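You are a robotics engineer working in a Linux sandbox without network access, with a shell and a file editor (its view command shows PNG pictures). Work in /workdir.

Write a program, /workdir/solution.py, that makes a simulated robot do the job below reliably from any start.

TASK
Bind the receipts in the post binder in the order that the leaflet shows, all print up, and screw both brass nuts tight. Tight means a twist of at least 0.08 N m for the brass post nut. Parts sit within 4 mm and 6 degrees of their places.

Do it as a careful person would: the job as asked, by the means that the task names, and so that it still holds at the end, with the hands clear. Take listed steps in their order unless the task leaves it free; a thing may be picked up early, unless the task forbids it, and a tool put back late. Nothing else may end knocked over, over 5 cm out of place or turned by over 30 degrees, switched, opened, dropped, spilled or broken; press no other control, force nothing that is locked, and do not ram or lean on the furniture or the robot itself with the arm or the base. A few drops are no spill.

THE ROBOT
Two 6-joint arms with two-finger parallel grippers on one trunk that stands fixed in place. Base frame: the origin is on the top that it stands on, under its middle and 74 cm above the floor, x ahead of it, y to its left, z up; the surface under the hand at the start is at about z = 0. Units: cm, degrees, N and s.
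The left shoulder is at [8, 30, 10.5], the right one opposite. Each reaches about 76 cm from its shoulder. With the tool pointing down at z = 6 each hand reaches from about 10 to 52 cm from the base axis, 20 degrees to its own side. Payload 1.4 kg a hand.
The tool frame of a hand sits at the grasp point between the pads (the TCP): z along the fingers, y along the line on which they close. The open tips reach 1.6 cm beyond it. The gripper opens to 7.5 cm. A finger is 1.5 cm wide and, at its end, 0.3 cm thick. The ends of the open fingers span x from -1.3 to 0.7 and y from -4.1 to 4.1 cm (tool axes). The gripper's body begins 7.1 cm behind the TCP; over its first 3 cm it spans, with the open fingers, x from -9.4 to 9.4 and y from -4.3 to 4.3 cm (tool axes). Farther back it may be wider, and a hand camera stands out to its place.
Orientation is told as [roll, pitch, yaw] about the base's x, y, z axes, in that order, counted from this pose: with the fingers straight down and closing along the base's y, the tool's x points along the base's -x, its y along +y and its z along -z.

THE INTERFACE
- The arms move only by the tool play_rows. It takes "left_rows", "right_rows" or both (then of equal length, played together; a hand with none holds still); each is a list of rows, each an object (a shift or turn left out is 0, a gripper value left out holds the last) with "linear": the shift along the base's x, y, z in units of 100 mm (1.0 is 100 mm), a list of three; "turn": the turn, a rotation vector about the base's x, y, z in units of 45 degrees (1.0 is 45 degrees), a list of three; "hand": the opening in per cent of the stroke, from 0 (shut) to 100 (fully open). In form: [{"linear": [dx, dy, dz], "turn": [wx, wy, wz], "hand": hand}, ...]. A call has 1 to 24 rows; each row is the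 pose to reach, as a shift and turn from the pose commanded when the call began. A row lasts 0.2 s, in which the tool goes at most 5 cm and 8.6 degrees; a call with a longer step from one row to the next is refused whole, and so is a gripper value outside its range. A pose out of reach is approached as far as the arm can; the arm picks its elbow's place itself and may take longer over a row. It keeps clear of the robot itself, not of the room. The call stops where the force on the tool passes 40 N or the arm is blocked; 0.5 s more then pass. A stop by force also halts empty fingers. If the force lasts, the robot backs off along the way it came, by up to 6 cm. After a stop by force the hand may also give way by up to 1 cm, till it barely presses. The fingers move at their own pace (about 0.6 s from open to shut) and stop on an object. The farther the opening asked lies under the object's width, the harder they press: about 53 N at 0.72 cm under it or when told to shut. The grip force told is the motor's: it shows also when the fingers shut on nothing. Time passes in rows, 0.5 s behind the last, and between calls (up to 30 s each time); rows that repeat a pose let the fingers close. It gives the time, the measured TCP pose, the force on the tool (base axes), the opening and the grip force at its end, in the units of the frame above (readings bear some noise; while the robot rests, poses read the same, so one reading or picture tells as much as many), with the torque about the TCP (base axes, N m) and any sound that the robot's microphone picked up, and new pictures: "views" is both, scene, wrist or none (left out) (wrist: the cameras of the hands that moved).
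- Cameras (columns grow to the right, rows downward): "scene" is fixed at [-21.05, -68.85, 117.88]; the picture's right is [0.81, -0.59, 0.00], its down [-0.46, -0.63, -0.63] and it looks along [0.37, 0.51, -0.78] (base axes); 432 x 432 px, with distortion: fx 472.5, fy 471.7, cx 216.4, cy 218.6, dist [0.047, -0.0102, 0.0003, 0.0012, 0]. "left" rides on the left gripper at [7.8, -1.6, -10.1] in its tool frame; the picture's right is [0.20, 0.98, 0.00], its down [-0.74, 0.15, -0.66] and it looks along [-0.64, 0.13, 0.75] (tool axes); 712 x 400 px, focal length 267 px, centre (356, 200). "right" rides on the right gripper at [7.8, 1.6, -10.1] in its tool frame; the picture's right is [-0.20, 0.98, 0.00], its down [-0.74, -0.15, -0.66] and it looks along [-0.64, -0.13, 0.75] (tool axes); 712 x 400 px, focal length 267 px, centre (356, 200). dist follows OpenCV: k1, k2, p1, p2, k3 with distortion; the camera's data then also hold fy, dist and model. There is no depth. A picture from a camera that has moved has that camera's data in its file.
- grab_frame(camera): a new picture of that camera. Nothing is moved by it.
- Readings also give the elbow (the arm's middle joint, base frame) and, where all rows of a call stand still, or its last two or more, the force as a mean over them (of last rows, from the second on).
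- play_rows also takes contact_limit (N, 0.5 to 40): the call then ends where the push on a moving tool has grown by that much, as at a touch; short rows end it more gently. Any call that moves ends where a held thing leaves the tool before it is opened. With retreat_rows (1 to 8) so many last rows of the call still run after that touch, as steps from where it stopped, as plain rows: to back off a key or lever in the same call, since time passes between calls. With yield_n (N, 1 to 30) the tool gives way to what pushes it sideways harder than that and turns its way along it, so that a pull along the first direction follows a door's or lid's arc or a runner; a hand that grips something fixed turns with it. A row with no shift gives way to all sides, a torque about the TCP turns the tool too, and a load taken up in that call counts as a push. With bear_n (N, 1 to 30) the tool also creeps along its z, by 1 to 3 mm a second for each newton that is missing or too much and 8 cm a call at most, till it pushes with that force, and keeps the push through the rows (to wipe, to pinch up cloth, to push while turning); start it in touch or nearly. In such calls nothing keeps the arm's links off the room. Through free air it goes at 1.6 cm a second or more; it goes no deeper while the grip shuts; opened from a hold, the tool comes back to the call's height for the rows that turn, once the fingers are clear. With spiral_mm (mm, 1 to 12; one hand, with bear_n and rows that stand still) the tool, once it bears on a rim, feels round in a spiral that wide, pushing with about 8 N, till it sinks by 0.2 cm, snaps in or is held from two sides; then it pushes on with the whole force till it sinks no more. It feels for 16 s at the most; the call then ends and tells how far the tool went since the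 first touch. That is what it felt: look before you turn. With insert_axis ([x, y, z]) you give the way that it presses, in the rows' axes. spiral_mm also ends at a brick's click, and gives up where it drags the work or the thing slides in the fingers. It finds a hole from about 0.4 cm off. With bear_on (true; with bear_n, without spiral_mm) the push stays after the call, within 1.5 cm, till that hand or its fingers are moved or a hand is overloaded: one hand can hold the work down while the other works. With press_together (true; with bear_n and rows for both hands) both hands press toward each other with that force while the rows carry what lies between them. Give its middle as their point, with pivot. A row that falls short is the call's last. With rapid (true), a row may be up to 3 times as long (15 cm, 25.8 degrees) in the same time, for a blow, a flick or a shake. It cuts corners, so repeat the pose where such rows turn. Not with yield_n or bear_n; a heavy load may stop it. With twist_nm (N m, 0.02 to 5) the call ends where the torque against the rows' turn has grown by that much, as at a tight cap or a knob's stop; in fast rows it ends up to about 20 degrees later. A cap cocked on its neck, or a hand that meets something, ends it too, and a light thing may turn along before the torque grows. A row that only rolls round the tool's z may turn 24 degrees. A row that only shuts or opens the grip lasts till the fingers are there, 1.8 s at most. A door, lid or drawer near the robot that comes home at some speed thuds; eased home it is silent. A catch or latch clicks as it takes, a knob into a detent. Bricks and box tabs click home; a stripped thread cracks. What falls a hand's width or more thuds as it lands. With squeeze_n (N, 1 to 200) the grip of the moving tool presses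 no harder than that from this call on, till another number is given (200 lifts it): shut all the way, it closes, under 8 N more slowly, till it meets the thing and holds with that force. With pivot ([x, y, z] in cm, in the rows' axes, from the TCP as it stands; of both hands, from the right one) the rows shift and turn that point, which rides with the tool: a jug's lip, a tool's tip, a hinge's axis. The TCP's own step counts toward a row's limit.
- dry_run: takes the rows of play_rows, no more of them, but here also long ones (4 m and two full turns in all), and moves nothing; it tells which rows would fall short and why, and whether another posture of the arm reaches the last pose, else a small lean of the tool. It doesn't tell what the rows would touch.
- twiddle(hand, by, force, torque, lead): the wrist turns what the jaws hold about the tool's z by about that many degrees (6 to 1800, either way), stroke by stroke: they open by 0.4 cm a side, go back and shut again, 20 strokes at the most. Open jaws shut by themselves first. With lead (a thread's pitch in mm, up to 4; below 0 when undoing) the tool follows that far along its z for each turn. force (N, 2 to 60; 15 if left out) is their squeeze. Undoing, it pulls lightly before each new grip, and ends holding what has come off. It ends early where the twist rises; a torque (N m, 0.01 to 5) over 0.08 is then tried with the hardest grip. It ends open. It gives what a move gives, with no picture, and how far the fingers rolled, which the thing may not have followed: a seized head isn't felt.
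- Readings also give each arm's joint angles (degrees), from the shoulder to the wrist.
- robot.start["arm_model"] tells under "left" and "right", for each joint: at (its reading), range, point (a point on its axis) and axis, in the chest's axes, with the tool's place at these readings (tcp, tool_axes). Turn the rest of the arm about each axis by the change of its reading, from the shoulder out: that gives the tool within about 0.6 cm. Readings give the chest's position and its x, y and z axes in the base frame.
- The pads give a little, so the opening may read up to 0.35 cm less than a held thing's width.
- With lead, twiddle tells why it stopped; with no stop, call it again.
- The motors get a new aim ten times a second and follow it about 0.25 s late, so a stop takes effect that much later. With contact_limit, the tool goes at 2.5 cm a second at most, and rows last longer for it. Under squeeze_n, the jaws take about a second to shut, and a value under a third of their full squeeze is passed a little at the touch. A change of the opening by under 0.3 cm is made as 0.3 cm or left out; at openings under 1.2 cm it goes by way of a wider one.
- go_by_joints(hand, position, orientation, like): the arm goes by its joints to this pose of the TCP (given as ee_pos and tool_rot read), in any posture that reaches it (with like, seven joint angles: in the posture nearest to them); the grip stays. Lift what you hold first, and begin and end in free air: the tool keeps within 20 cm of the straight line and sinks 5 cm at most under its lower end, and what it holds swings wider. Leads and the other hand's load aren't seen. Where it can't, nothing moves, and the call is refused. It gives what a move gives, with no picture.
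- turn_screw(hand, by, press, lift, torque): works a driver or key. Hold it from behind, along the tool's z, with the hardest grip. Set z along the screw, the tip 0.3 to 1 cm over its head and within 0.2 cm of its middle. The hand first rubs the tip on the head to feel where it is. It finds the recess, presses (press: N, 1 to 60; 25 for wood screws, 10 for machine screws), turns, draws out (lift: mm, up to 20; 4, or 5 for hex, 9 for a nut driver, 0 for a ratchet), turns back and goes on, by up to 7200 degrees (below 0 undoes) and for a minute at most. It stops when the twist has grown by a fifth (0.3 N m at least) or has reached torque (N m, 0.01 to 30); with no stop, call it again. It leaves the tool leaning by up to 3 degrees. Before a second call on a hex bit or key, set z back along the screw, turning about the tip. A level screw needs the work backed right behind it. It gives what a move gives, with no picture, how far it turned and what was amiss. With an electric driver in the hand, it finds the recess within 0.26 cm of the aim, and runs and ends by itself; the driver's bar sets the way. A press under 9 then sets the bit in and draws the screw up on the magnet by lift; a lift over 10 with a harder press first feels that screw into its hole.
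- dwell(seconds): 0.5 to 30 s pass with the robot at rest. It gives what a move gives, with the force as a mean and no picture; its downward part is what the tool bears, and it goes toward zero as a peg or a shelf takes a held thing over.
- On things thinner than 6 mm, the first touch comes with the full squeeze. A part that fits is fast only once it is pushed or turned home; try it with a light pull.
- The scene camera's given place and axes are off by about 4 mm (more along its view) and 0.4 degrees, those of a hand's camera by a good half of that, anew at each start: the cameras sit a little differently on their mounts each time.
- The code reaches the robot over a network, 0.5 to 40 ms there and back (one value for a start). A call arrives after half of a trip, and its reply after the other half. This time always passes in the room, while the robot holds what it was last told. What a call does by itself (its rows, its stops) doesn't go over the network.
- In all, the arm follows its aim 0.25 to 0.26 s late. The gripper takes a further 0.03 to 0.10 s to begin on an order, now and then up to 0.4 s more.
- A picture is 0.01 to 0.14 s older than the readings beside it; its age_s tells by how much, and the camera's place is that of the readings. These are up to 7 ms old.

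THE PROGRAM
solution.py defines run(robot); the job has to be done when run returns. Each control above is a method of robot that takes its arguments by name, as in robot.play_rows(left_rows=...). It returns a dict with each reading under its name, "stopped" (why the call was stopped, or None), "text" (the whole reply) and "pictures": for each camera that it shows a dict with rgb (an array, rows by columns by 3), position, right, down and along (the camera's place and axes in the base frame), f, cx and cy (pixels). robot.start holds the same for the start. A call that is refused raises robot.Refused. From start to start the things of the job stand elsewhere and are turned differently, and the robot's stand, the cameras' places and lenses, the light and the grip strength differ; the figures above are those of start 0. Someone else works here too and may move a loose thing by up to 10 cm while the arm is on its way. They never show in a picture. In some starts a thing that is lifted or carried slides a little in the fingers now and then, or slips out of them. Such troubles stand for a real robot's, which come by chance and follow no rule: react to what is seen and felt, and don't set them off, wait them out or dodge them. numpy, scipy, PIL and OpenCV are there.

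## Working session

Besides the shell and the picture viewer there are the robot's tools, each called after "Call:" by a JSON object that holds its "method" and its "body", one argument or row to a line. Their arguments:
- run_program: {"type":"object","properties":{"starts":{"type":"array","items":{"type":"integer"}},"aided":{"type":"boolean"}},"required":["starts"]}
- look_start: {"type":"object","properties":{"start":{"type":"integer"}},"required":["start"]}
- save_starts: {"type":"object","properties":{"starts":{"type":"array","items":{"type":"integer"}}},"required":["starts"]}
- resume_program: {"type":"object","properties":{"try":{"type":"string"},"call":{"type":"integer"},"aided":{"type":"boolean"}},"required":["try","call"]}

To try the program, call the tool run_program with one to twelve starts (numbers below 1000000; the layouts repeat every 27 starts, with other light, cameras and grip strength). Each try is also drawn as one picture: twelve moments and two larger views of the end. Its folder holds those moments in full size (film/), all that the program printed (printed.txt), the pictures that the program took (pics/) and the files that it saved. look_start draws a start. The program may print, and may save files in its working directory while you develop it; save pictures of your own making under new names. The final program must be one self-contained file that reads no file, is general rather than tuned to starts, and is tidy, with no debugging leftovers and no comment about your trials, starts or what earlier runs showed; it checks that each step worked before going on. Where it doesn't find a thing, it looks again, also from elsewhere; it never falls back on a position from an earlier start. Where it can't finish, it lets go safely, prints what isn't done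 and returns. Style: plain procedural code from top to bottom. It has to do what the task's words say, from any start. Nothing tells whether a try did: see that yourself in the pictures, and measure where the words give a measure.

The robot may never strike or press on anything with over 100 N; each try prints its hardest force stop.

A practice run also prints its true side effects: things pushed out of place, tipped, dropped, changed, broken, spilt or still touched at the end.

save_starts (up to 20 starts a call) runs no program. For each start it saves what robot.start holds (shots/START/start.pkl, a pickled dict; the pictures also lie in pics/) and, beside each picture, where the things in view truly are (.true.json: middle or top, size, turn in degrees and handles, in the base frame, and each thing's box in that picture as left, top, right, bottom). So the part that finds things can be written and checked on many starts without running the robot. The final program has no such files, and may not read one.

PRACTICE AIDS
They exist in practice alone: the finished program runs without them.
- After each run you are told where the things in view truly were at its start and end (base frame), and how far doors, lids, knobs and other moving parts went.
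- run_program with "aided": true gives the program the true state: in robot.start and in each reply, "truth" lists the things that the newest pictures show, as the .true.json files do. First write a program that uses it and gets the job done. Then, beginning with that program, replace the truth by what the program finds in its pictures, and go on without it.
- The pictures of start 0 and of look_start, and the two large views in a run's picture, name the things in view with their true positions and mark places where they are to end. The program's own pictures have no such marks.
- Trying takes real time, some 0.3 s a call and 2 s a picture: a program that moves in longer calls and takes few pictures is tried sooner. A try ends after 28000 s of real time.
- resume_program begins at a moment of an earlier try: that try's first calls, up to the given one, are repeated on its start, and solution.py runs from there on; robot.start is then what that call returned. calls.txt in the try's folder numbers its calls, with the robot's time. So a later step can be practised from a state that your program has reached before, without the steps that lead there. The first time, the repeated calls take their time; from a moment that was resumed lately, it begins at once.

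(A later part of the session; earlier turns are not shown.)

```bash
cd /workdir && sed -n 1,330p src/e_task.py
```

```text
# ---------------------------------------------------------------- picking up and laying down

def over(hand, tool, height):
    """The pose so far above this one, leaning if it has to."""
    pose = leaned(hand, shift(z=height) @ tool)
    if pose is None:
        raise Trouble("a pose is out of reach")
    return pose


def ahead_of(hand, pose):
    """The pose a little higher from which the approach to this one begins."""
    return forward(hand, reach(hand, pose) - RUN_UP * [0, 1, 0.5, 0, 0, 0] + arms[hand]["offset"])


def locate(hand, name):
    """Looks at a thing from well above, and notes its pose."""
    seen = find_again(look_at(hand, things[name][:3, 3]), name, 14)
    if seen is None:
        for doubtful in [other for other in things if other != "board" and apart(things[other], things[name]) < 5]:
            lose(doubtful, things[doubtful])
        raise Trouble("it is not where it was")
    things[name] = seen


def close_in(hand, name, grip):
    """Goes over a thing and looks until its pose is known from near by.  Gives the tool's pose on it."""
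    for _ in range(5):
        cost, pose = easiest(hand, name, things[name], grip, least=1)
        if cost == np.inf:
            raise Trouble("another grip is needed")
        above = over(hand, pose @ grip, 4.5)
        travel(hand, ahead_of(hand, above), opening_for(name))
        approach(hand, reach(hand, above), learn=0.7)
        seen = find_again(look(hand), name, 8)
        note("close", name, seen, things[name])
        if seen is None:
            locate(hand, name)
            travel(hand, ahead_of(hand, above), opening_for(name))
        things[name] = seen = min(alike(name, things[name] if seen is None else seen), key=lambda one: abs(wrap(yaw_of(one) - yaw_of(pose))))
        if np.linalg.norm((seen - pose)[:3, 3]) < 1.3 and strain(hand, name, seen[None], grip, least=1)[0] < np.inf:
            return seen @ grip
    raise Trouble("its place is not clear")


def has_hold(hand, name):
    """Whether the fingers press, and are as far apart as they are on this thing."""
    width = shape_of(name)["size"][1]
    return width - 0.5 < arms[hand]["width"] < width * 1.15 + 0.1 and arms[hand]["squeeze"] > 5


def pick(hand, name, grip):
    """Takes a thing with this grip and lifts it a little."""
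    arm = arms[hand]
    room["trying"] = (name, hand, grip)
    tool = close_in(hand, name, grip)
    pose = tool @ inverse(grip)
    held_off = max(shape_of(name)["depth"] - pose[2, 3], 0)  # by the table, at a thin thing that lies on it
    bias = arm["bias"]
    for _ in range(3):
        approach(hand, reach(hand, tool), learn=0 if held_off else 0.4)
        too_high = (tool_pose(hand) - tool)[2, 3] - held_off
        if -0.19 - held_off < too_high < 0.1:
            break
    if too_high > (0.7 if name in NUTS else 0.4):
        note("gripped", name, tool, hand)
        arm["bias"] = bias
        raise Trouble("the fingers do not get down beside it")
    set_fingers(hand, 0)
    note("gripped", name, tool, hand)
    if not has_hold(hand, name):
        raise Trouble("the fingers missed it")
    squared = pose @ shift(x=grip[0, 3]) @ turn(z=wrap(2 * yaw_of(grip)) / 2) @ shift(x=-grip[0, 3])  # by the fingers, if taken askew
    arm["holds"], arm["grasped"], arm["took at"] = name, inverse(tool_pose(hand)) @ squared, tool_pose(hand)
    room["moved"].add(name)
    lose(name, pose)
    slide(hand, over(hand, tool, 4.5))
    see_held(hand, look(hand))


def check_hold(hand):
    if not has_hold(hand, arms[hand]["holds"]):
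        raise Trouble("it slipped out of the fingers")


def see_held(hand, view):
    """Measures how the held thing sits in the fingers, where it may have slid.  False if the picture does not tell."""
    arm = arms[hand]
    check_hold(hand)
    name, expected, fits = arm["holds"], tool_pose(hand) @ arm["grasped"], []
    spread = [0.3, 0.3, 0.3, 2, 2, 0.1] if name in NUTS else [1, 0.3, 0.35, 2, 4, 3]
    for slid in (0, -0.3, 0.3) if name in NUTS else (0, -0.9, 0.9, -1.8, 1.8):
        fits.append(fit(view, shape_of(name), expected @ shift(x=slid), spread))
        if fits[-1]["agree"] > 0.9:
            break
    found = max(fits, key=lambda one: one["agree"])
    if name in NUTS:
        fits.append(fit(view, shape_of(name), expected, spread, ()))
        found = max(fits, key=lambda one: one["agree"] - 0.3 * np.linalg.norm((one["pose"] - expected)[:3, 3]))
    if name == "strip":
        holes = find_rounds(view, found["pose"], shape_of(name)["holes"], [(0, 0.33)], 2.0)
        found = fit(view, shape_of(name), expected, spread, (4,), holes) if len(holes) == 2 else found
    note("held", name, found, expected)
    if found["agree"] >= 0.6:
        arm["grasped"] = inverse(tool_pose(hand)) @ found["pose"]
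    return found["agree"] >= 0.6


def fingertip_depth(hand):
    """How far the fingertips reach below the bottom of what they hold, if they do."""
    arm = arms[hand]
    tips = carry(inverse(arm["grasped"]), [(-0.95, 0, FINGER_END), (0.55, 0, FINGER_END)])
    return max(-tips[:, 2].min() - shape_of(arm["holds"])["size"][2], 0)


def lay_down(hand, tool):
    """Takes the tool to a pose at which what it holds lies on the table or on a rest, and lets go."""
    arm = arms[hand]
    name, above = arm["holds"], over(hand, tool, 4.5)
    travel(hand, above)
    check_hold(hand)
    approach(hand, reach(hand, tool), learn=0)
    set_fingers(hand, opening_for(name))
    pose = tool @ arm["grasped"]
    arm["holds"], things[name] = None, levelled(pose, min(lying_heights(kind_of(name)), key=lambda top: abs(top + 0.3 - pose[2, 3])))
    slide(hand, above)


def relay(name, hand, grip, spot):
    """Moves a thing to a spot from which it is easier to take, if a look at that spot shows it to be bare."""
    view, points = look_at(hand, spot[:3, 3]), carry(spot, footprint(name))
    take_stock(view)
    for other in [other for other in things if other != "board" and gap_to(points, things[other], other) < 4]:
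        seen = find_again(view, other, 3)
        things[other] = things[other] if seen is None else seen
    clutter = clutter_at(view, name, spot)
    note("relay", name, hand, grip, spot, len(clutter))
    if len(clutter) > 8:
        room["clutter"] += list(clutter[::8])
        return
    pick(hand, name, grip)
    room["clutter"].append(spot[:3, 3])
    lay_down(hand, shift(z=fingertip_depth(hand)) @ spot @ inverse(arms[hand]["grasped"]))
    room["clutter"].clear()


def is_wedged(name):
    """Whether a thing lies so close between an arm's foot and the binder that a high stack would bar the way to it."""
    if name not in things or "board" not in things:
        return False
    to_shoulder = min(bearing_of(hand, things[name][:3, 3])[1] for hand in SIDE)
    return to_shoulder < 14.2 and gap_to(carry(things[name], footprint(name)), things["board"], "board") < 6


def move_out(name):
    """Moves a thing to where it will be easy to take when its turn comes."""
    grips = grips_for_binder(name)
    cost, *plan = plan_relay(name, grips) if grips else (np.inf,)
    if cost < np.inf:
        relay(name, *plan)


def draw_in(name):
    """Draws a thing that lies too far off for any grip nearer, with the shut fingers behind it."""
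    hand = nearest_hand(things[name][:3, 3])
    locate(hand, name)
    pose, (length, width, _) = things[name], shape_of(name)["size"]
    away = np.sign(pose[:2, 1] @ (pose[:2, 3] - shoulder_of(hand)))
    way, hooks = shift(*pose[:3, 1] * away * -10), []
    for along, lean in itertools.product(np.linspace(-0.38, 0.38, 5) * length, range(0, 44, 2)):
        behind = carry(pose, [along, away * (width / 2 + 2.4), 0])
        hook = facing(hand, *bearing_of(hand, behind), 0.75 * np.sin(np.radians(lean)), lean) @ shift(-FINGER_MIDDLE, 0, -FINGER_END)
        body = carry(hook, gripper(0))
        if leeway(joints_for(hand, shift(z=2) @ hook)) > 1 and is_clear(body, floor=-3) and carry(hook, WRIST_MOTOR)[0] < SILL:
            hooks.append((lean + 2 * abs(along) + 10 * max(4 - leaflet_gap(body), 0), hook))
    if not hooks:
        raise Trouble("it is out of reach")
    hook = min(hooks, key=lambda choice: choice[0])[1]
    note("draw in", name, hook, way)
    travel(hand, over(hand, hook, 4), opening=0)
    lose(name, way @ pose)
    slide(hand, shift(z=-0.2) @ hook, step=0.8)
    slide(hand, way @ shift(z=-0.2) @ hook, step=0.7)
    slide(hand, shift(*pose[:3, 1] * away * 2) @ way @ shift(z=4) @ hook)


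# ---------------------------------------------------------------- the binder

HOVER = 0.6  # the gap between a thing and the studs before it is dipped onto them
STUD_MIDDLES = POSTS + [0, 0, POST_TOP - BOARD_TOP - 0.4]
STUD_RINGS = [(-0.45, 0.25), (0.3, 0.25), (0.4, 0.17)]  # a stud's radius at heights above its middle
CAPTURE = 0.055  # about how far off a hole may be and still go down its post
DRIFT = 0.07  # how far a dip takes the tool towards the shoulder
GIVE = 0.07  # how far the tool seems to sink in a dip that ends on a stud's tip
ERRORS = np.array(list(itertools.product(np.arange(-0.45, 0.46, 0.03), repeat=2)))


def behind(view, shape, pose):
    """The view without the part that a thing at this pose hides."""
    length, width, height = shape["size"]
    corners = [(x * (length / 2 + 0.3), y * (width / 2 + 0.3), z) for x in (-1, 1) for y in (-1, 1) for z in (0.2, -height)]
    border = cv2.convexHull(np.int32(np.clip(pixels(view, carry(pose, corners)), -999, 1999)))
    return dict(view, clear=cv2.fillConvexPoly(view["clear"].copy(), border, 0))


def see_top(view, guess, names):
    """The binder's pose and the studs that show, if the picture shows the topmost sheet of these things on the posts; else None."""
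    sheets = [name for name in names if kind_of(name) not in METAL_KINDS]
    top = sheets[-1] if sheets else "board"
    shape, height = shape_of(top), sum(shape_of(name)["size"][2] for name in sheets)
    expected, spread = levelled(guess, BOARD_TOP + height), [1, 1, 0.6, 2, 2, 5]
    for rough in [expected] + candidates(view, shape, expected[2, 3], expected[:3, 3], 13, 2):
        if abs(wrap(yaw_of(rough) - yaw_of(guess))) > 90:
            rough = turned_round(shape, rough)
        open_view = behind(view, SHAPES["strip"], rough @ shift(0, 1.7, 0.5)) if "strip" in names else view
        found = fit_closely(open_view, shape, rough, spread, (0, -0.35, 0.35))
        bare = [middle for middle, nut in zip(STUD_MIDDLES, NUTS) if nut not in names]
        studs = find_rounds(view, found["pose"] @ shift(z=-height), bare, STUD_RINGS, 0.7 if sheets else 1.3)
        for _ in range(0 if sheets else 2):
            found = fit(view, shape, rough, spread, anchors=studs)
            studs = find_rounds(view, found["pose"], bare, STUD_RINGS, 1.0)
        note("top", top, found, expected)
        if not may_show_colour(open_view, shape, found["pose"]):
            continue
        if found["agree"] < 0.7 or found["seen"] < 0.3 or "bundle" in top and not may_be(view, found, top):
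            continue
        if learn_offsets(view, found, BOARD_TOP + height):
            return levelled(found["pose"], found["pose"][2, 3] - height), studs
    return None, []


def see_binder(view, guess, names):
    """The binder's exact pose, if the picture shows it with these things on the posts; else None."""
    binder, studs = see_top(view, guess, names)
    if binder is None or len(studs) < (0 if "strip" in names else 1 if names else 2):
        return None
    if studs:
        middles, seen = map(np.array, zip(*studs))
        step = solve(lambda trial: 2 * (pixels(view, carry(binder @ nudge(trial), middles)) - seen).ravel(), np.zeros(6),
                     [0.2, 0.2, 0.1, 0.01, 0.01, 1.0 if len(studs) == 2 else 0.2], scale=5)[0]
        note("studs", "", (seen - pixels(view, carry(binder, middles))).ravel(), step[[0, 1, 2, 5]])
        binder = binder @ nudge(step)
    if "strip" in names:
        newest = names[-1] in NUTS and names[-1] not in tight
        return binder if shows_strip(view, binder) and (not newest or shows_nut(view, binder, names[-1])) else None
    return binder


def shows_strip(view, binder):
    """Whether the picture shows the strip on the posts: lying on the cover, or caught on the posts' shoulders."""
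    seated = binder @ shift(0, 1.7, sum(shape_of(name)["size"][2] for name in STACK))
    fits = [fit(view, dict(SHAPES["strip"], holes=[]), seated @ shift(z=z), [0.1, 0.1, 0.1, 1, 2, 1], (3,)) for z in (0, 0.8)]
    note("top", "strip", max(fits, key=lambda one: one["agree"]), seated)
    return max(found["agree"] for found in fits) > 0.4


def shows_nut(view, binder, name):
    """Whether the picture shows a nut on its post, at any height."""
    post = binder @ shift(*POSTS[NUTS.index(name)])
    heights = np.linspace(stack_height() + 1.3, seat_of(name)[2, 3] + 0.4, 4)
    fits = [fit(view, SHAPES["nut"], post @ shift(z=z), [0.15, 0.15, 0.3, 1, 1, 0.1], (4,)) for z in heights]
    note("top", name, max(fits, key=lambda one: one["agree"]), post)
    return max(found["agree"] for found in fits) > 0.55


def keep_station(hand, binder):
    """Notes the binder's pose together with the arm's corrections, which hold best round there."""
    arm = arms[hand]
    arm["binder"] = things["board"] = binder
    arm["station"] = {key: arm[key] for key in ("offset", "doubt", "seen_at", "bias")}


def find_binder(hand, names):
    """The binder's rough pose, sought from well above and from several sides; None unless it bears just these things."""
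    for aside in (0, -8, 8):
        view = look_at(hand, things["board"][:3, 3] + [0, aside, 0], BOARD_TOP + stack_height())
        arms[hand]["doubt"] = arms[hand]["doubt"] + np.eye(6) * 0.3 ** 2
        binder = see_top(view, things["board"], names)[0]
        if binder is not None:
            return binder
    return None


def measure_binder(hand, tool, opening, names):
    """Measures the binder with the empty hand at this pose in the binder's frame.  False unless it bears just these things."""
    arm = arms[hand]
    make_way_for(hand)
    arm.update(arm.get("station", {}))
    binder = arm["binder"] if "binder" in arm and apart(arm["binder"], things["board"]) < 3.5 else None
    for _ in range(4):
        binder = find_binder(hand, names) if binder is None else binder
        if binder is None:
            if not names:
                lose("board", things["board"])
            return False
        pose = over(hand, binder @ tool, 0)
        travel(hand, ahead_of(hand, pose), opening)
        approach(hand, reach(hand, pose))
        seen = see_binder(look(hand), binder, names)
        if seen is not None:
            keep_station(hand, seen)
            if np.linalg.norm((seen - binder)[:3, 3]) < 1.0:
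                return True
        binder = seen
    return False


def sunk_below(hand, pose):
    """How far below this pose the held thing is."""
    return (pose - tool_pose(hand) @ arms[hand]["grasped"])[2, 3]


def nearness(offset, spread):
    return np.exp(-((ERRORS - offset) ** 2).sum(axis=1) / (2 * spread ** 2))


def dip_onto_studs(hand, touching, belief):
    """Aims the held thing where it is likeliest to go onto the studs, and dips it.  Gives how far off it was aimed.

    The belief tells for each of the ERRORS how likely it is that the thing has to be aimed that far off."""
    arm = arms[hand]
    holes = np.zeros((1, 3)) if arm["holds"] in NUTS else shape_of(arm["holds"])["holes"]
    chances = np.array([belief @ nearness(error, CAPTURE) for error in ERRORS])
    q = reach(hand, shift(*ERRORS[chances.argmax()]) @ touching @ inverse(arm["grasped"]))
    for _ in range(4):
        approach(hand, q - shoulder_turn(hand, q, HOVER), learn=0.4)
        gap = -sunk_below(hand, touching)
        landing = forward(hand, arm["q"] + arm["offset"] + shoulder_turn(hand, arm["q"], gap)) @ arm["grasped"]
```

```bash
cd /workdir && sed -n 331,660p src/e_task.py
```

```text
        offset = (carry(landing, holes) - carry(touching, holes))[:, :2].mean(axis=0)
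        if gap > 0.2 and belief @ nearness(offset, CAPTURE) > 0.55 * chances.max():
            break
    check_hold(hand)
    dip(hand, gap + (1.2 if arm["holds"] in NUTS else 1.0))
    note("dip", arm["holds"], offset, arm["aim off"], gap, sunk_below(hand, touching), hand)
    return offset


def lift_off_studs(hand, touching):
    for _ in range(3):
        if sunk_below(hand, touching) > -0.9:
            dip(hand, -sunk_below(hand, touching) - 1.8)


def press_past_shoulders(hand, touching):
    """Presses a thing that is on the studs harder and harder, until it slips over the shoulders of the posts."""
    name, first = arms[hand]["holds"], sunk_below(hand, touching)
    for depth in (1.2, 2.3):
        dip(hand, depth)
        note("press", name, depth, sunk_below(hand, touching))
        if sunk_below(hand, touching) - first > min(0.8, rise_to_tips(name) - 1.0):
            return True
    return name == "strip"


def shows_studs(hand):
    """Whether the studs show above the held thing's holes."""
    arm, view = arms[hand], look(hand)
    see_held(hand, view)
    studs = carry(tool_pose(hand) @ arm["grasped"], shape_of(arm["holds"])["holes"])
    studs[:, 2] = carry(arm["binder"], STUD_MIDDLES)[:, 2]
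    return len(find_rounds(view, np.eye(4), studs, STUD_RINGS, 0.7, least=0.28)) > 0


def thread_sheet(hand, touching):
    """Gets the held thing's holes over the posts, trying about until it sinks."""
    arm = arms[hand]
    spread = 0.09 if arm["holds"] == "strip" else 0.06
    belief = nearness(arm["aim off"], spread) + 0.03 * nearness(arm["aim off"], 0.18)
    for number in range(10):
        if not see_held(hand, look(hand)) and (number == 0 or arm["holds"] != "strip"):
            raise Trouble("it is not to be seen in the fingers")
        offset = dip_onto_studs(hand, touching, belief)
        on_studs = sunk_below(hand, touching) > 0.55
        if on_studs and press_past_shoulders(hand, touching):
            if not shows_studs(hand):
                raise Trouble("it went down beside the posts")
            arm["aim off"] = 0.65 * arm["aim off"] + 0.35 * offset
            return
        belief = belief * (1 - 0.75 * nearness(offset, CAPTURE)) * (1 if on_studs else 1 - 0.8 * nearness(offset, 0.12))
        lift_off_studs(hand, touching)
    raise Trouble("the holes do not find the studs")


def feel_for_tip(hand, touching):
    """Touches the stud's tip with the held nut's hub, on either side of its hole.

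    This tells how far the nut is from the camera, which the picture leaves in doubt."""
    arm, depths = arms[hand], []
    for aside in (0.3, -0.3):
        dip_onto_studs(hand, touching, nearness(arm["aim off"] + aside * tool_pose(hand)[:2, 1], 0.09))
        depths.append(sunk_below(hand, touching) - GIVE)
        lift_off_studs(hand, touching)
    if max(depths) > 0.7 or np.ptp(depths) > 0.22:
        raise Trouble("it is not over the stud")
    sight = (arm["grasped"] - arm["mount"])[:3, 3]
    arm["grasped"] = shift(*sight * np.mean(depths) / (tool_pose(hand)[2, :3] @ sight)) @ arm["grasped"]


def thread_nut(hand, touching):
    """Tries about with the held nut until it sinks below the stud's tip just as far as to the thread."""
    arm = arms[hand]
    if not see_held(hand, look(hand)):
        raise Trouble("it is not to be seen in the fingers")
    feel_for_tip(hand, touching)
    belief = nearness(arm["aim off"], 0.09) + 0.1 * nearness(arm["aim off"], 0.2)
    for _ in range(12):
        offset = dip_onto_studs(hand, touching, belief)
        below_tip = sunk_below(hand, touching) - GIVE
        if 0.3 < below_tip < 0.53:
            return
        lift_off_studs(hand, touching)
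        if abs(below_tip) > 0.15:
            feel_for_tip(hand, touching)
        else:
            belief = belief * (1 - 0.85 * nearness(offset, 0.09))
    raise Trouble("it does not find the stud")


def thread(hand, seat):
    """Carries the held thing to the binder and gets it onto the studs."""
    arm = arms[hand]
    arm.update(arm["station"])
    touching = arm["binder"] @ seat @ shift(z=rise_to_tips(arm["holds"]))
    arm.setdefault("aim off", DRIFT * turn(z=bearing_of(hand, touching[:3, 3])[0])[:2, 0])
    travel(hand, over(hand, touching @ inverse(arm["grasped"]), HOVER + 1.7))
    (thread_nut if arm["holds"] in NUTS else thread_sheet)(hand, touching)


def lower(hand, seat):
    """Carries the held thing down the posts, lets go and rises again."""
    arm = arms[hand]
    name, depth = arm["holds"], fingertip_depth(hand)
    tool = arm["binder"] @ seat @ shift(z=depth + 0.2 if depth > 0 else -0.1) @ inverse(arm["grasped"])
    depth_of_posts = -carry(inverse(tool) @ arm["binder"], POSTS + [0, 0, POST_TOP - BOARD_TOP])[:, 2].min()
    if name not in NUTS:
        slide(hand, shift(z=max(depth_of_posts - 6.5, 0)) @ tool, step=0.8)
    note("lowered", name, tool)
    set_fingers(hand, opening_for(name))
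    arm["holds"] = None
    lose(name, arm["binder"])
    slide(hand, over(hand, tool, rise_to_tips(name) + HOVER + 0.8))


def press_down(hand, name):
    """Pushes a thing that may have stuck on the posts down to its seat, with the shut fingers between them."""
    grip = grip_on(name, 90, 0) @ shift(z=-shape_of(name)["depth"])
    poses = arms[hand]["binder"] @ shift(0, 1.7, seat_of(name)[2, 3]) @ np.array([turn(), turn(z=180)])
    tool = max(poses @ grip, key=lambda pose: leeway(joints_for(hand, pose)))
    above = over(hand, tool, rise_to_tips(name) + 1.5)
    travel(hand, above, opening=0)
    slide(hand, over(hand, tool, 0), step=0.6)
    dip(hand, 2.3)
    note("pressed down", name, hand, tool)
    slide(hand, above)


def viewpoint_for(name, grip, seat):
    return seat @ shift(z=rise_to_tips(name) + HOVER + 0.8) @ grip


def is_seated(name, hand, grip, seat):
    """Whether a thing that was let go at the binder is in its place there.  If it is not, it is pushed down once."""
    if measure_binder(hand, viewpoint_for(name, grip, seat), opening_for(name), bound + [name]):
        return True
    if name in NUTS or room.pop("let go", None) != name:
        return False
    press_down(hand, name)
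    return is_seated(name, hand, grip, seat)


def bind(name):
    """Takes a thing one step towards its place on the posts."""
    seek("board")
    grips = grips_for_binder(name)
    if not grips:
        raise Trouble("the binder is out of reach")
    if name not in things and name in room["moved"] and np.linalg.norm(likely_place(name) - things["board"][:2, 3]) < 7:
        room["trying"] = (name, *grips[0][1:3])
        if is_seated(name, *grips[0][1:]):
            bound.append(name)
            return
    seek(name)
    cost, hand, grip, seat = plan_binding(name, grips)
    plan = plan_relay(name, grips) if cost > grips[0][0] + RELAY + 9 else (np.inf,)
    if plan[0] < cost:
        relay(name, *plan[1:])
    elif cost == np.inf:
        draw_in(name)
    else:
        note("plan", name, hand, grip, seat)
        room["trying"] = (name, hand, grip)
        if not measure_binder(hand, viewpoint_for(name, grip, seat), opening_for(name), bound):
            raise Trouble("the binder is not to be seen")
        pick(hand, name, grip)
        thread(hand, seat)
        lower(hand, seat)
        room["let go"] = name
        binder = see_binder(look(hand), arms[hand]["binder"], bound + [name])
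        if binder is not None:
            keep_station(hand, binder)
            bound.append(name)


# ---------------------------------------------------------------- the nuts

PITCH = 0.08
# The squeeze in N and the twist in N m with which a nut is run down, and with which it is tightened.
# The second twist is well above what counts as tight, and less than it takes to turn the binder.
RUNNING, TIGHTENING = (20, 0.08), (27, 0.12)
THREAD_TURNS = 4.5  # a nut that resists sooner than this is not at its seat


def plan_strokes(name):
    """The hand and the grip that turn a nut furthest at a stroke, and the nut's yaws through that stroke."""
    yaws, plans = np.arange(360, -360, -6), []
    for hand, lean in itertools.product(SIDE, (0, 16, 32)):
        centre, grip = (arms[hand].get("binder", things["board"]) @ seat_of(name))[:3, 3], grip_on(name, 0, lean)
        costs = strain(hand, name, np.array([lying(*centre, yaw) for yaw in yaws]), grip, lifts=(-0.5, 2), at_binder=True, least=4)
        for run in np.split(np.arange(len(yaws)), np.flatnonzero(np.isinf(costs))):
            if len(run) > 5:
                plans.append((costs[run[1:]].mean() - len(run) + lean + setbacks(name, hand, grip) / 3, hand, grip, yaws[run[1:]]))
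    if not plans:
        raise Trouble("it is out of reach")
    return min(plans, key=lambda plan: plan[0])[1:]


def centre_on_nut(hand, grip, centre, yaw):
    """Brings the open fingers round a nut on its post, by looking at it.  Gives the middle of its top."""
    approach(hand, reach(hand, lying(*centre, yaw) @ grip), learn=0.4)
    found = fit(look(hand), SHAPES["nut"], shift(*centre), [0.4, 0.4, 0.3, 1, 1, 0.1], (8, 5))
    note("top", "first nut", found, shift(*centre))
    if found["agree"] < 0.5:
        raise Trouble("it is not to be seen on its post")
    tool = lying(*found["pose"][:3, 3], yaw) @ grip
    for _ in range(3):
        if np.abs(tool_pose(hand) - tool)[:3, 3].max() > 0.2:
            approach(hand, reach(hand, tool), learn=0.4)
    return found["pose"][:3, 3]


def tighten(name):
    """Screws a nut down stroke by stroke, until it has several times stood firm against short and slow strokes."""
    hand, grip, yaws = plan_strokes(name)
    arm, room["trying"] = arms[hand], (name, hand, grip)
    seat = seat_of(name) @ turn(z=np.median(yaws) - yaw_of(things["board"]))
    if not measure_binder(hand, viewpoint_for(name, grip, seat), opening_for(name), bound):
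        if measure_binder(hand, viewpoint_for(name, grip, seat), opening_for(name), bound[:-1]):
            bound.pop()
        raise Trouble("it is not to be seen on its post")
    centre = (arm["binder"] @ seat_of(name))[:3, 3]
    travel(hand, lying(*centre, yaws[0]) @ shift(z=2) @ grip, 5.0)
    stops, resisted = 0, False
    for _ in range(3000 // (6 * len(yaws)) + 18):
        squeeze, twist = TIGHTENING if resisted else RUNNING
        centre = centre_on_nut(hand, grip, centre, yaws[0])
        set_fingers(hand, 0, squeeze)
        if not has_hold(hand, name):
            raise Trouble("the fingers missed it")
        turned = -np.arange(2.5, 31, 2.5) if resisted else yaws[1:] - yaws[0]
        stroke = [reach(hand, lying(*centre, yaws[0] + angle) @ shift(z=PITCH * angle / 360) @ grip) for angle in turned]
        follow(hand, stroke, twist_nm=twist)
        reached = np.abs(np.array(stroke) - arm["q"]).sum(axis=1).argmin()
        room["turns"][name] -= turned[reached] / 360
        stops = stops + 1 if "torque" in arm["stopped by"] else stops if resisted else 0
        resisted = "torque" in arm["stopped by"]
        note("stroke", name, hand, stops, centre, stroke)
        set_fingers(hand, 5.0)
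        if stops >= (4 if room["turns"][name] > THREAD_TURNS else 8):
            tight.append(name)
            return slide(hand, over(hand, tool_pose(hand), 3.5))
        follow(hand, [reach(hand, lying(*centre, yaws[0] + angle) @ shift(z=0.3) @ grip) for angle in turned[reached::-1]])
    raise Trouble("it does not get tight")


# ---------------------------------------------------------------- the job

def recover():
    """After trouble: lifts the hands clear, and puts what a hand still holds back where it took it."""
    room["failed"].append(room.pop("trying", (None,) * 3))
    for hand, arm in arms.items():
        name = arm["holds"]
        if name is not None and not has_hold(hand, name):
            lose(name, tool_pose(hand))
            arm["holds"] = name = None
        if name is None and arm["width"] > 0.5:
            set_fingers(hand, min(arm["width"] + 1.7, 7.5))
        if leeway(arm["q"]) < 2:
            follow(hand, [np.clip(arm["q"], LIMITS[:, 0] + 4, LIMITS[:, 1] - 4)])
        at_posts = not is_clear(carry(tool_pose(hand), gripper()) - [0, 0, 1], floor=-3)
        slide(hand, over(hand, tool_pose(hand), max((12 if at_posts else 7) - tool_pose(hand)[2, 3], 0)))
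        if name is not None:
            lay_down(hand, shift(z=0.1) @ arm["took at"])


def prepare(robot):
    start_arms(robot)
    room.update({"moved": set(), "rests": {}, "clutter": [], "lost at": {}, "hints": [], "failed": [], "vain searches": [],
                 "turns": dict.fromkeys(NUTS, 0.0)})
    for hand in SIDE:
        learn_mount(hand, robot.start["pictures"][hand])
        take_stock(make_view(hand, robot.start["pictures"][hand]))


def stand_ready():
    for hand in SIDE:
        slide(hand, leaned(hand, shift(z=3) @ tool_pose(hand)))
        travel(hand, forward(hand, raised(hand, arms[hand]["q"], CRUISE + 1, 19) + arms[hand]["offset"]))


def attempt(step, *arguments):
    """Takes a step.  If it goes wrong, says so and brings the hands back into order."""
    try:
        step(*arguments)
        room.pop("trying", None)
    except (Trouble, room["robot"].Refused) as trouble:
        print(*arguments, "-", trouble)
        note("TROUBLE", *arguments[:1] or [""], str(trouble))
        for _ in range(3):
            try:
                return recover()
            except (Trouble, room["robot"].Refused) as further:
                print("while clearing up -", further)
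                note("TROUBLE", "recover", str(further))


def withdraw():
    """Takes both hands well clear of the binder."""
    for hand in SIDE:
        make_way_for(other_than(hand))


def run(robot):
    prepare(robot)
    attempt(stand_ready)
    attempt(survey, ["board"])
    attempt(survey, missing(), 16)
    for name in STACK + NUTS:
        for _ in range(12):
            if name not in (tight if name in NUTS else bound) and max(map(room["vain searches"].count, ("board", name))) < 3:
                note("checkpoint", name)
                attempt(tighten if name in bound else bind, name)
        if name not in bound:
            break
        for later in 3 * STACK[5:] if len(bound) == 2 else ():
            if is_wedged(later):
                attempt(move_out, later)
    attempt(withdraw)
    undone = [name + " is not on the posts" for name in STACK + NUTS if name not in bound]
    undone += [name + " is not tight" for name in NUTS if name in bound and name not in tight]
    print("Not done: " + "; ".join(undone) if undone else "The receipts are bound and both nuts are tight.")
```

```bash
cd /workdir && cat src/d_plan.py
```

```text
# ---------------------------------------------------------------- ways through the room

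BOARD_TOP = SHAPES["board"]["size"][2]
CRUISE = 13.5
# A finger flares towards its root.  Points on its outline: x, its thickness there, and z.
FINGER = [(0.6, 0.2, FINGER_END), (-1, 0.2, FINGER_END), (0.6, 1.3, -2.5), (-3.2, 1.3, -2), (-5.3, 1.7, -4), (-7.4, 2.1, -5.4), (-9.4, 2.3, -6.2)]
PALM = np.array([(x, y, -7.1) for x in (-9.4, -6, -3, 0, 3) for y in (-4.3, -2.1, 0, 2.1, 4.3)]
                + [(x, y, z) for x, z in ((9.4, -8.7), (10.8, -10.4), (6.2, -11.5), (-9.4, -10.5)) for y in (-3.8, 0, 3.8)])
WRIST_MOTOR = np.array([-12.9, 0, -14.1])
PILLARS = [(6, 30, 7.4, 17), (6, -30, 7.4, 17), (0, 0, 6.0, 200)]  # the robot's own shoulders and trunk: x, y, radius, height


def gripper(opening=7.5):
    """Points on the gripper and between its fingers, in the tool's frame."""
    return np.vstack([PALM, [(x, part * (opening / 2 + thickness), z) for x, thickness, z in FINGER for part in (-1, -0.5, 0, 0.5, 1)]])


def shoulder_of(hand):
    return np.array([6.0, 30 * SIDE[hand]])


def other_than(hand):
    return "left" if hand == "right" else "right"


def bearing_of(hand, point):
    """The direction of a point from a shoulder, and its distance."""
    x, y = point[:2] - shoulder_of(hand)
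    return np.degrees(np.arctan2(y, x)), np.hypot(x, y)


def nearest_hand(point):
    return min(SIDE, key=lambda hand: abs(bearing_of(hand, point)[1] - 24))


def stack_height():
    """The height of what is on the posts, above the board."""
    return sum(shape_of(name)["size"][2] for name in bound if name not in NUTS)


def footprint(name):
    length, width, height = shape_of(name)["size"]
    ends = (-length / 2, length / 2 + 1.4 * ("card" in name))
    return np.array([(x, y, -height) for x in np.linspace(*ends, 7) for y in (-width / 2, 0, width / 2)])


def gap_to(points, pose, name):
    """How far, seen from above, a set of points, or each of many, is from a thing."""
    shape = shape_of(name)
    local = carry(inverse(pose), points)[..., :2] - [shape["middle"], 0]
    return (np.abs(local) - np.array(shape["size"][:2]) / 2).max(axis=-1).min(axis=-1)


def leaflet_gap(points):
    """How far to the side of the leaflets those of a set of points are that reach behind their faces."""
    x, y, z = np.moveaxis(points, -1, 0)
    aside = y - room["middle"] if "middle" in room else 0 * y
    gaps = np.min([np.abs(aside) - LEAFLET_HALF, aside - RIGHT_END + 6, LEFT_END + 8 - aside], axis=0)
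    return np.where(x > LEAFLET_FOOT - 0.5 + z / 2, gaps, np.inf).min(axis=-1)


def binder_gap(points):
    """How far to the side of the binder's stack and posts those of a set of points are that do not pass above them."""
    along, across, up = np.moveaxis(carry(inverse(things["board"]), points), -1, 0)
    to_stack = np.where(up < stack_height() + 1, np.maximum(np.abs(along - 0.7) - 7.3, np.abs(across) - 2.8), np.inf)
    to_posts = np.where(up < POST_TOP + 0.3, np.hypot(np.abs(along) - 4, across - 1.7) - 1.7, np.inf)
    return np.minimum(to_stack, to_posts).min(axis=-1)


def is_clear(points, floor=-1.0, margin=0.3):
    """Whether a set of points, or each of many, keeps off the table, the robot itself, the leaflets and the binder."""
    x, y, z = np.moveaxis(points, -1, 0)
    hit = z < floor
    for middle_x, middle_y, radius, height in PILLARS:
        hit |= (np.hypot(x - middle_x, y - middle_y) < radius) & (z < height)
    return ~hit.any(axis=-1) & (leaflet_gap(points) > margin - 1) & ("board" not in things or binder_gap(points) > margin)


def body_gap(hand, tools):
    """For a tool pose, or for each of many, how much room the gripper and its camera have beside the arm's foot and the trunk."""
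    way = carry_each(tools, [(-4.4, 0, -5.2), (10.2, 0, -9.1)]) - [5.8, 30 * SIDE[hand], 0]
    to_foot = (np.linalg.norm(np.maximum(np.abs(way) - [0, 2.1, 8.6], 0), axis=-1) - [13.9, 6.9]).min(axis=-1)
    return np.minimum(to_foot, np.linalg.norm(tools[..., :2, :] @ [-2.9, 0, -7.1, 1], axis=-1) - 10.3)


def leaned(hand, pose):
    """The pose, with the fingers tilted away from the shoulder as far as it takes to reach it; or None."""
    outward = bearing_of(hand, pose[:3, 3])[0]
    for lean in range(0, 42, 2):
        tilted = turn(z=outward) @ turn(y=-lean) @ turn(z=-outward) @ pose
        tilted[:3, 3] = pose[:3, 3]
        if leeway(joints_for(hand, tilted)) > 1.5:
            return tilted
    return None


def raised(hand, q, height, furthest):
    """Joint readings for the tool at this height above where it is at q, drawn in as far as need be."""
    pose = forward(hand, q + arms[hand]["offset"])
    outward = pose[:2, 3] - shoulder_of(hand)
    radius = np.linalg.norm(outward)
    for inward in np.arange(max(radius - furthest, 0), 45, 2.0):
        higher = leaned(hand, shift(*-outward / radius * inward, max(height - pose[2, 3], 0)) @ pose)
        if higher is not None and np.linalg.norm(turn_of(higher @ inverse(pose))) < 5 + inward:
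            return joints_for(hand, higher)
    return q


def travel(hand, pose, opening=None):
    """Takes the tool to a pose in free air, by the lowest way that keeps it and what it holds clear of things."""
    arm = arms[hand]
    first, last = arm["q"], reach(hand, pose)
    points = gripper() if arm["holds"] is None else np.vstack([gripper(), carry(arm["grasped"], footprint(arm["holds"]))])
    up, down = (raised(hand, q, CRUISE, 99) for q in (first, last))
    out, back = (raised(hand, q, CRUISE + 1, 30) for q in (first, last))
    ways = []
    for stops in ([], [down], [up], [up, down], [up, out, back, down]):
        corners = [first, *stops, last]
        path = [q for a, b in zip(corners, corners[1:]) if np.abs(a - b).max() > 0.01 for q in joint_line(hand, a, b)]
        ways.append((sum(not is_clear(carry(forward(hand, q + arm["offset"]), points), floor=2.8, margin=2.5) for q in path[1:-2]), path))
    if not follow(hand, min(ways, key=lambda way: way[0])[1], opening):
        raise Trouble("a move was stopped")


def facing(hand, bearing, radius, height, lean=0):
    """The pose with the tool at this bearing and distance from the shoulder."""
    return shift(*shoulder_of(hand), height) @ turn(z=bearing) @ shift(x=radius) @ turn(y=-lean) @ DOWN


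def make_way_for(hand):
    """Moves the other arm aside."""
    other = other_than(hand)
    beside = SIDE[other] * room.get("middle", 0) + 25
    aside = leaned(other, facing(other, SIDE[other] * np.clip(np.degrees(np.arctan2(beside, 19)), 0, 70), 19, 13))
    if np.linalg.norm((tool_pose(other) - aside)[:3, 3]) > 5:
        travel(other, aside)


def look_at(hand, point, height=1.0):
    """Takes a picture from where a point at this height shows best: just short of the shut fingers, or else beside them."""
    bearing, choices = bearing_of(hand, point)[0], []
    for swing, radius in [(0, radius) for radius in range(16, 56, 2)] + [(-30, 16), (30, 16)]:
        pose = leaned(hand, facing(hand, bearing + swing, radius, 12.5 + height / 5, -10 * (radius < 18)))
        if pose is not None and ((swing, radius) == (0, 16) or is_clear(carry(shift(x=2) @ pose, gripper(0)), margin=2.5)):
            _, down, along = carry(inverse(pose @ arms[hand]["mount"]), [*point[:2], height])
            miss = abs(np.degrees(np.arctan2(down, along)) + 19)
            choices.append((9 + miss / 5 if swing else miss, pose))
    make_way_for(hand)
    travel(hand, min(choices, key=lambda choice: choice[0])[1], opening=0)
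    return look(hand)


def likely_place(name):
    """Where to look first: where a thing was lost, else on its side of the binder."""
    aside = 0 if name in ("board", "strip") else -24 if kind_of(name) in ("bundle", "nut") else 28
    return room["lost at"].get(name, np.array([36, room.get("middle", 0) + aside]))


def shows_place(view, place):
    """Whether a picture shows the table round a place from near by."""
    points = circle(np.array([*place, 1]), 5, 6)[0]
    return np.linalg.norm(view["pose"][:3, 3] - [*place, 1]) < 34 and sample(view["clear"], pixels(view, points)[None]).mean() > 0.8


def survey(wanted, most=30):
    """Looks over the table until it is known where these things are: first at promising places and at those not yet shown.

    After each search in vain, it looks from other places."""
    visited, views, stagger = [], [], np.array([(0, 0), (6, 6), (-6, -6)])[len(room["vain searches"]) % 3]
    for _ in range(most):
        sought = [name for name in missing() if name in wanted]
        if not sought:
            return
        grid = [np.array([x, room.get("middle", 0) + y]) for x in (16, 30, 45, 58) for y in range(-44, 45, 11)]
        places = [(place, 0) for place in grid if in_work_area(place)]
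        places += [(room["lost at"][name], 50) for name in sought if name in room["lost at"]]
        places += [(place, promise) for kind, point, place, promise in room["hints"] if kind in map(kind_of, sought)
                   and all(gap_to(point[None], pose, name) > 0.5 for name, pose in things.items())]
        choices = []
        for place, promise in places:
            if all(np.linalg.norm(place - other) > 4.5 for other in visited):
                far = min(np.linalg.norm(place - likely_place(name)) for name in sought)
                choices.append((0.6 * far + 15 * sum(shows_place(view, place) for view in views) - promise, place))
        if not choices:
            return
        visited.append(min(choices, key=lambda choice: choice[0])[1])
        room["hints"] = [hint for hint in room["hints"] if np.linalg.norm(hint[2] - visited[-1]) > 4.5]
        views.append(look_at(nearest_hand(visited[-1]), visited[-1] + stagger))
        take_stock(views[-1])


def seek(name):
    survey([name])
    if name not in things:
        room["vain searches"].append(name)
        raise Trouble("the " + name + " is not to be found")


# ---------------------------------------------------------------- choosing a grip

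LEANS = (0, 8, 16, 24, 32, 38, 42, -5, -10, -20)
RELAY = 16  # what laying a thing down on its way costs, in the units of strain


def opening_for(name):
    return min(shape_of(name)["size"][1] + 2.4, 7.5)


def grip_on(name, spin, lean, along=0.0):
    """The tool's pose in a thing's frame.  It leans about the line on which the fingers close."""
    depth = shape_of(name)["depth"] - (0 if name in NUTS else 0.75 * abs(np.sin(np.radians(lean))))
    return shift(along, 0, -depth) @ turn(z=spin) @ turn(y=-lean) @ DOWN @ shift(-FINGER_MIDDLE, 0, -FINGER_END)


def spins_for(name):
    """The ways round in which the hand can take a thing, as far as they differ."""
    return (0, 180) if len(shape_of(name)["spins"]) == 1 else (0,)


def alike(name, poses):
    """For a pose, or for each of many, the poses in which a thing looks the same."""
    return poses[..., None, :, :] @ np.array([turn(z=spin) for spin in shape_of(name)["spins"]])


def strain(hand, name, poses, grip, lifts=(0, 3), at_binder=False, least=3.0):
    """How awkward a thing is to hold with this grip at each of these poses and so far above them; infinite if it can't be."""
    tools, opening = poses @ grip, opening_for(name)
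    q, body = joints_for(hand, tools), carry_each(tools, gripper(opening))
    room_left = np.min([leeway(joints_for(hand, shift(z=lift) @ tools)) for lift in lifts], axis=0)
    to_robot, to_leaflet, to_table = body_gap(hand, tools), leaflet_gap(body), body[..., :len(PALM), 2].min(axis=-1)
    towards_trunk = np.maximum(q[..., 0] - 70, 0) * (np.linalg.norm(tools[..., :2, 3] - shoulder_of(hand), axis=-1) > 25)
    cost = 60 / np.clip(room_left, 1, 20) + np.abs(q[..., 5]) / 50 + towards_trunk
    cost += 12 * np.maximum(3.5 - to_robot, 0) + 6 * np.maximum(3.5 - to_leaflet, 0)
    possible = (room_left > least) & (to_robot > 0) & (to_leaflet > -0.7) & (towards_trunk < 9)
    if not at_binder:
        tips = carry_each(tools, [(x, side * (opening / 2 + 0.3), FINGER_END) for x in (-1, 0.6) for side in (-1, 1)])
        to_others, to_binder = np.min([gap_to(tips, things[other], other) for other in things if other != name], axis=0), binder_gap(body)
        cost += 60 * np.clip(0.6 - to_others, 0, 1) + 8 * np.maximum(3.5 - to_table, 0) + 20 * np.maximum(1.5 - to_binder, 0)
        possible &= to_binder > -0.3
    return np.where(possible, cost, np.inf)


def easiest(hand, name, pose, grip, **options):
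    """The least strain of a grip among the poses that are like this one, and that pose."""
    poses = alike(name, pose)
    costs = strain(hand, name, poses, grip, **options)
    return costs.min(), poses[costs.argmin()]


def setbacks(name, hand, grip):
    """What it costs that a grip has failed before."""
    return 12 * sum(failed[:2] == (name, hand) and np.allclose(failed[2], grip) for failed in room["failed"])


def seat_of(name):
    """A thing's pose in the binder's frame when it has gone down the posts; a nut's when it starts on its stud."""
    if name in NUTS:
        return shift(*POSTS[NUTS.index(name)]) @ shift(z=POST_TOP - BOARD_TOP + 0.85)
    return shift(0, 1.7 * (name == "strip"), stack_height() + shape_of(name)["size"][2])


def rise_to_tips(name):
    """How far above its seat a thing is when it touches the tips of the studs."""
    return POST_TOP - BOARD_TOP + shape_of(name)["size"][2] - seat_of(name)[2, 3]


def grips_for_binder(name):
    """The grips with which a hand can put a thing on the posts: cost, hand, grip and the thing's pose on the binder."""
    choices = []
    for hand in SIDE:
        binder = arms[hand].get("binder", things["board"])
        for spin in spins_for(name):
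            for lean in LEANS:
                grip = grip_on(name, spin, lean)
                cost, pose = easiest(hand, name, binder @ seat_of(name), grip, lifts=(0.3, rise_to_tips(name) + 1.6), at_binder=True, least=4)
                cost += abs(lean) / 2 + lean ** 2 / 40 + 40 * (name in NUTS and lean > 16) + setbacks(name, hand, grip)
                if cost < np.inf:
                    choices.append((cost, hand, grip, inverse(binder) @ pose))
    return sorted(choices, key=lambda choice: choice[0])


def grips_for_moving(name):
    """The grips with which a hand can lift a thing from where it lies: cost, hand and grip.  At need, it is taken askew."""
    length, width, _ = shape_of(name)["size"]
    choices = []
    for skews, alongs in ((0,), (0, -0.2, 0.2, -0.37, 0.37)), ((0, -9, 9, -18, 18), (0, -0.3, 0.3, -0.42, 0.42)):
        ways = list(itertools.product(LEANS, np.array([0] if name in NUTS else alongs) * length, skews if width > 5 else [0]))
        for hand, spin in itertools.product(SIDE, spins_for(name)):
            grips = [(abs(lean) / 3 + 2 * abs(along) + abs(skew) / 2, grip_on(name, spin + skew, lean, along)) for lean, along, skew in ways]
            grips = [(cost + easiest(hand, name, things[name], grip)[0] + setbacks(name, hand, grip), hand, grip) for cost, grip in grips]
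            choices += [choice for choice in sorted(grips, key=lambda choice: choice[0])[:4] if choice[0] < np.inf]
        if any(cost < 40 for cost, _, _ in choices):
            break
    return choices


def free_spots(name, near):
    """Poses on the bare table where a thing could be laid down, and for each the cost of its narrowness and its distance from a point."""
    others = [(pose, other) for other, pose in things.items() if other != name] + [(pose, "cover") for pose in room["rests"].values()]
    others += [(shift(*point), NUTS[0]) for point in room["clutter"]]
    yaws = range(0, 360 // len(shape_of(name)["spins"]), 20)
    spots = np.array([shift(x, room["middle"] + y, shape_of(name)["size"][2]) for x in range(12, 51, 2) for y in range(-48, 21, 2)])
    spots = (spots[:, None] @ np.array([turn(z=yaw) for yaw in yaws])).reshape(-1, 4, 4)
    points = carry_each(spots, footprint(name))
    gap = np.min([gap_to(points, *other) for other in others], axis=0)
    free = is_clear(points) & (gap > 1.4) & (points[..., 0].min(axis=-1) > 9) & (points[..., 0].max(axis=-1) < LEAFLET_FOOT - 2)
    return spots[free], 4 * np.maximum(4.5 - gap[free], 0) + 0.1 * np.linalg.norm(spots[free, :2, 3] - near, axis=1)


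def clutter_at(view, name, spot):
    """The points on and round a spot for a thing at which the picture shows something else than the table or that thing."""
    length, width, height = shape_of(name)["size"]
    ahead = length / 2 + 1.4 * ("card" in name)
    points = carry(spot, [(x, y, 0.8 - height) for x in np.arange(-length / 2 - 0.6, ahead + 0.7, 0.4)
                          for y in np.arange(-width / 2 - 0.8, width / 2 + 0.9, 0.4)])
    at = pixels(view, points)[None]
    taken = np.max([sample(likeness(view, colour), at)[0] for colour in [*HUES, "brass"]], axis=0) > 0.75
    return points[taken & (sample(view["clear"], at)[0] > 0.99) & (gap_to(points[:, None], things[name], name) > 2.5)]


def plan_relay(name, binder_grips):
    """The cost, hand, grip and spot with which to move a thing on its way to the binder.  The cost is infinite if there is none."""
    spots, narrowness = free_spots(name, things[name][:2, 3])

    def holding(hand, grip, least):
        return strain(hand, name, alike(name, spots), grip, least=least)

    onward = narrowness + np.min([cost + holding(hand, grip, 6).min(axis=1) for cost, hand, grip, _ in binder_grips[:5]], axis=0)
    plain = [holding(hand, grip_on(name, spin, lean), 6).min(axis=1) for hand in SIDE for spin in spins_for(name) for lean in (0, 16)]
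    again = np.min([costs + (costs + onward).min(initial=np.inf) for costs in plain], axis=0)
    onward = np.minimum(onward, narrowness + again + RELAY)
    best = (np.inf, None, None, None)
    for cost, hand, grip in grips_for_moving(name) if len(spots) else []:
        costs = cost + holding(hand, grip, 4) + onward[:, None] + RELAY
        best = min(best, (costs.min(), hand, grip, alike(name, spots).reshape(-1, 4, 4)[costs.argmin()]), key=lambda plan: plan[0])
    return best


def plan_binding(name, binder_grips):
    """The cost, hand, grip and seat with which to put a thing straight on the posts."""
    plans = [(cost + easiest(hand, name, things[name], grip)[0], hand, grip, seat) for cost, hand, grip, seat in binder_grips]
    return min(plans, key=lambda plan: plan[0])
```

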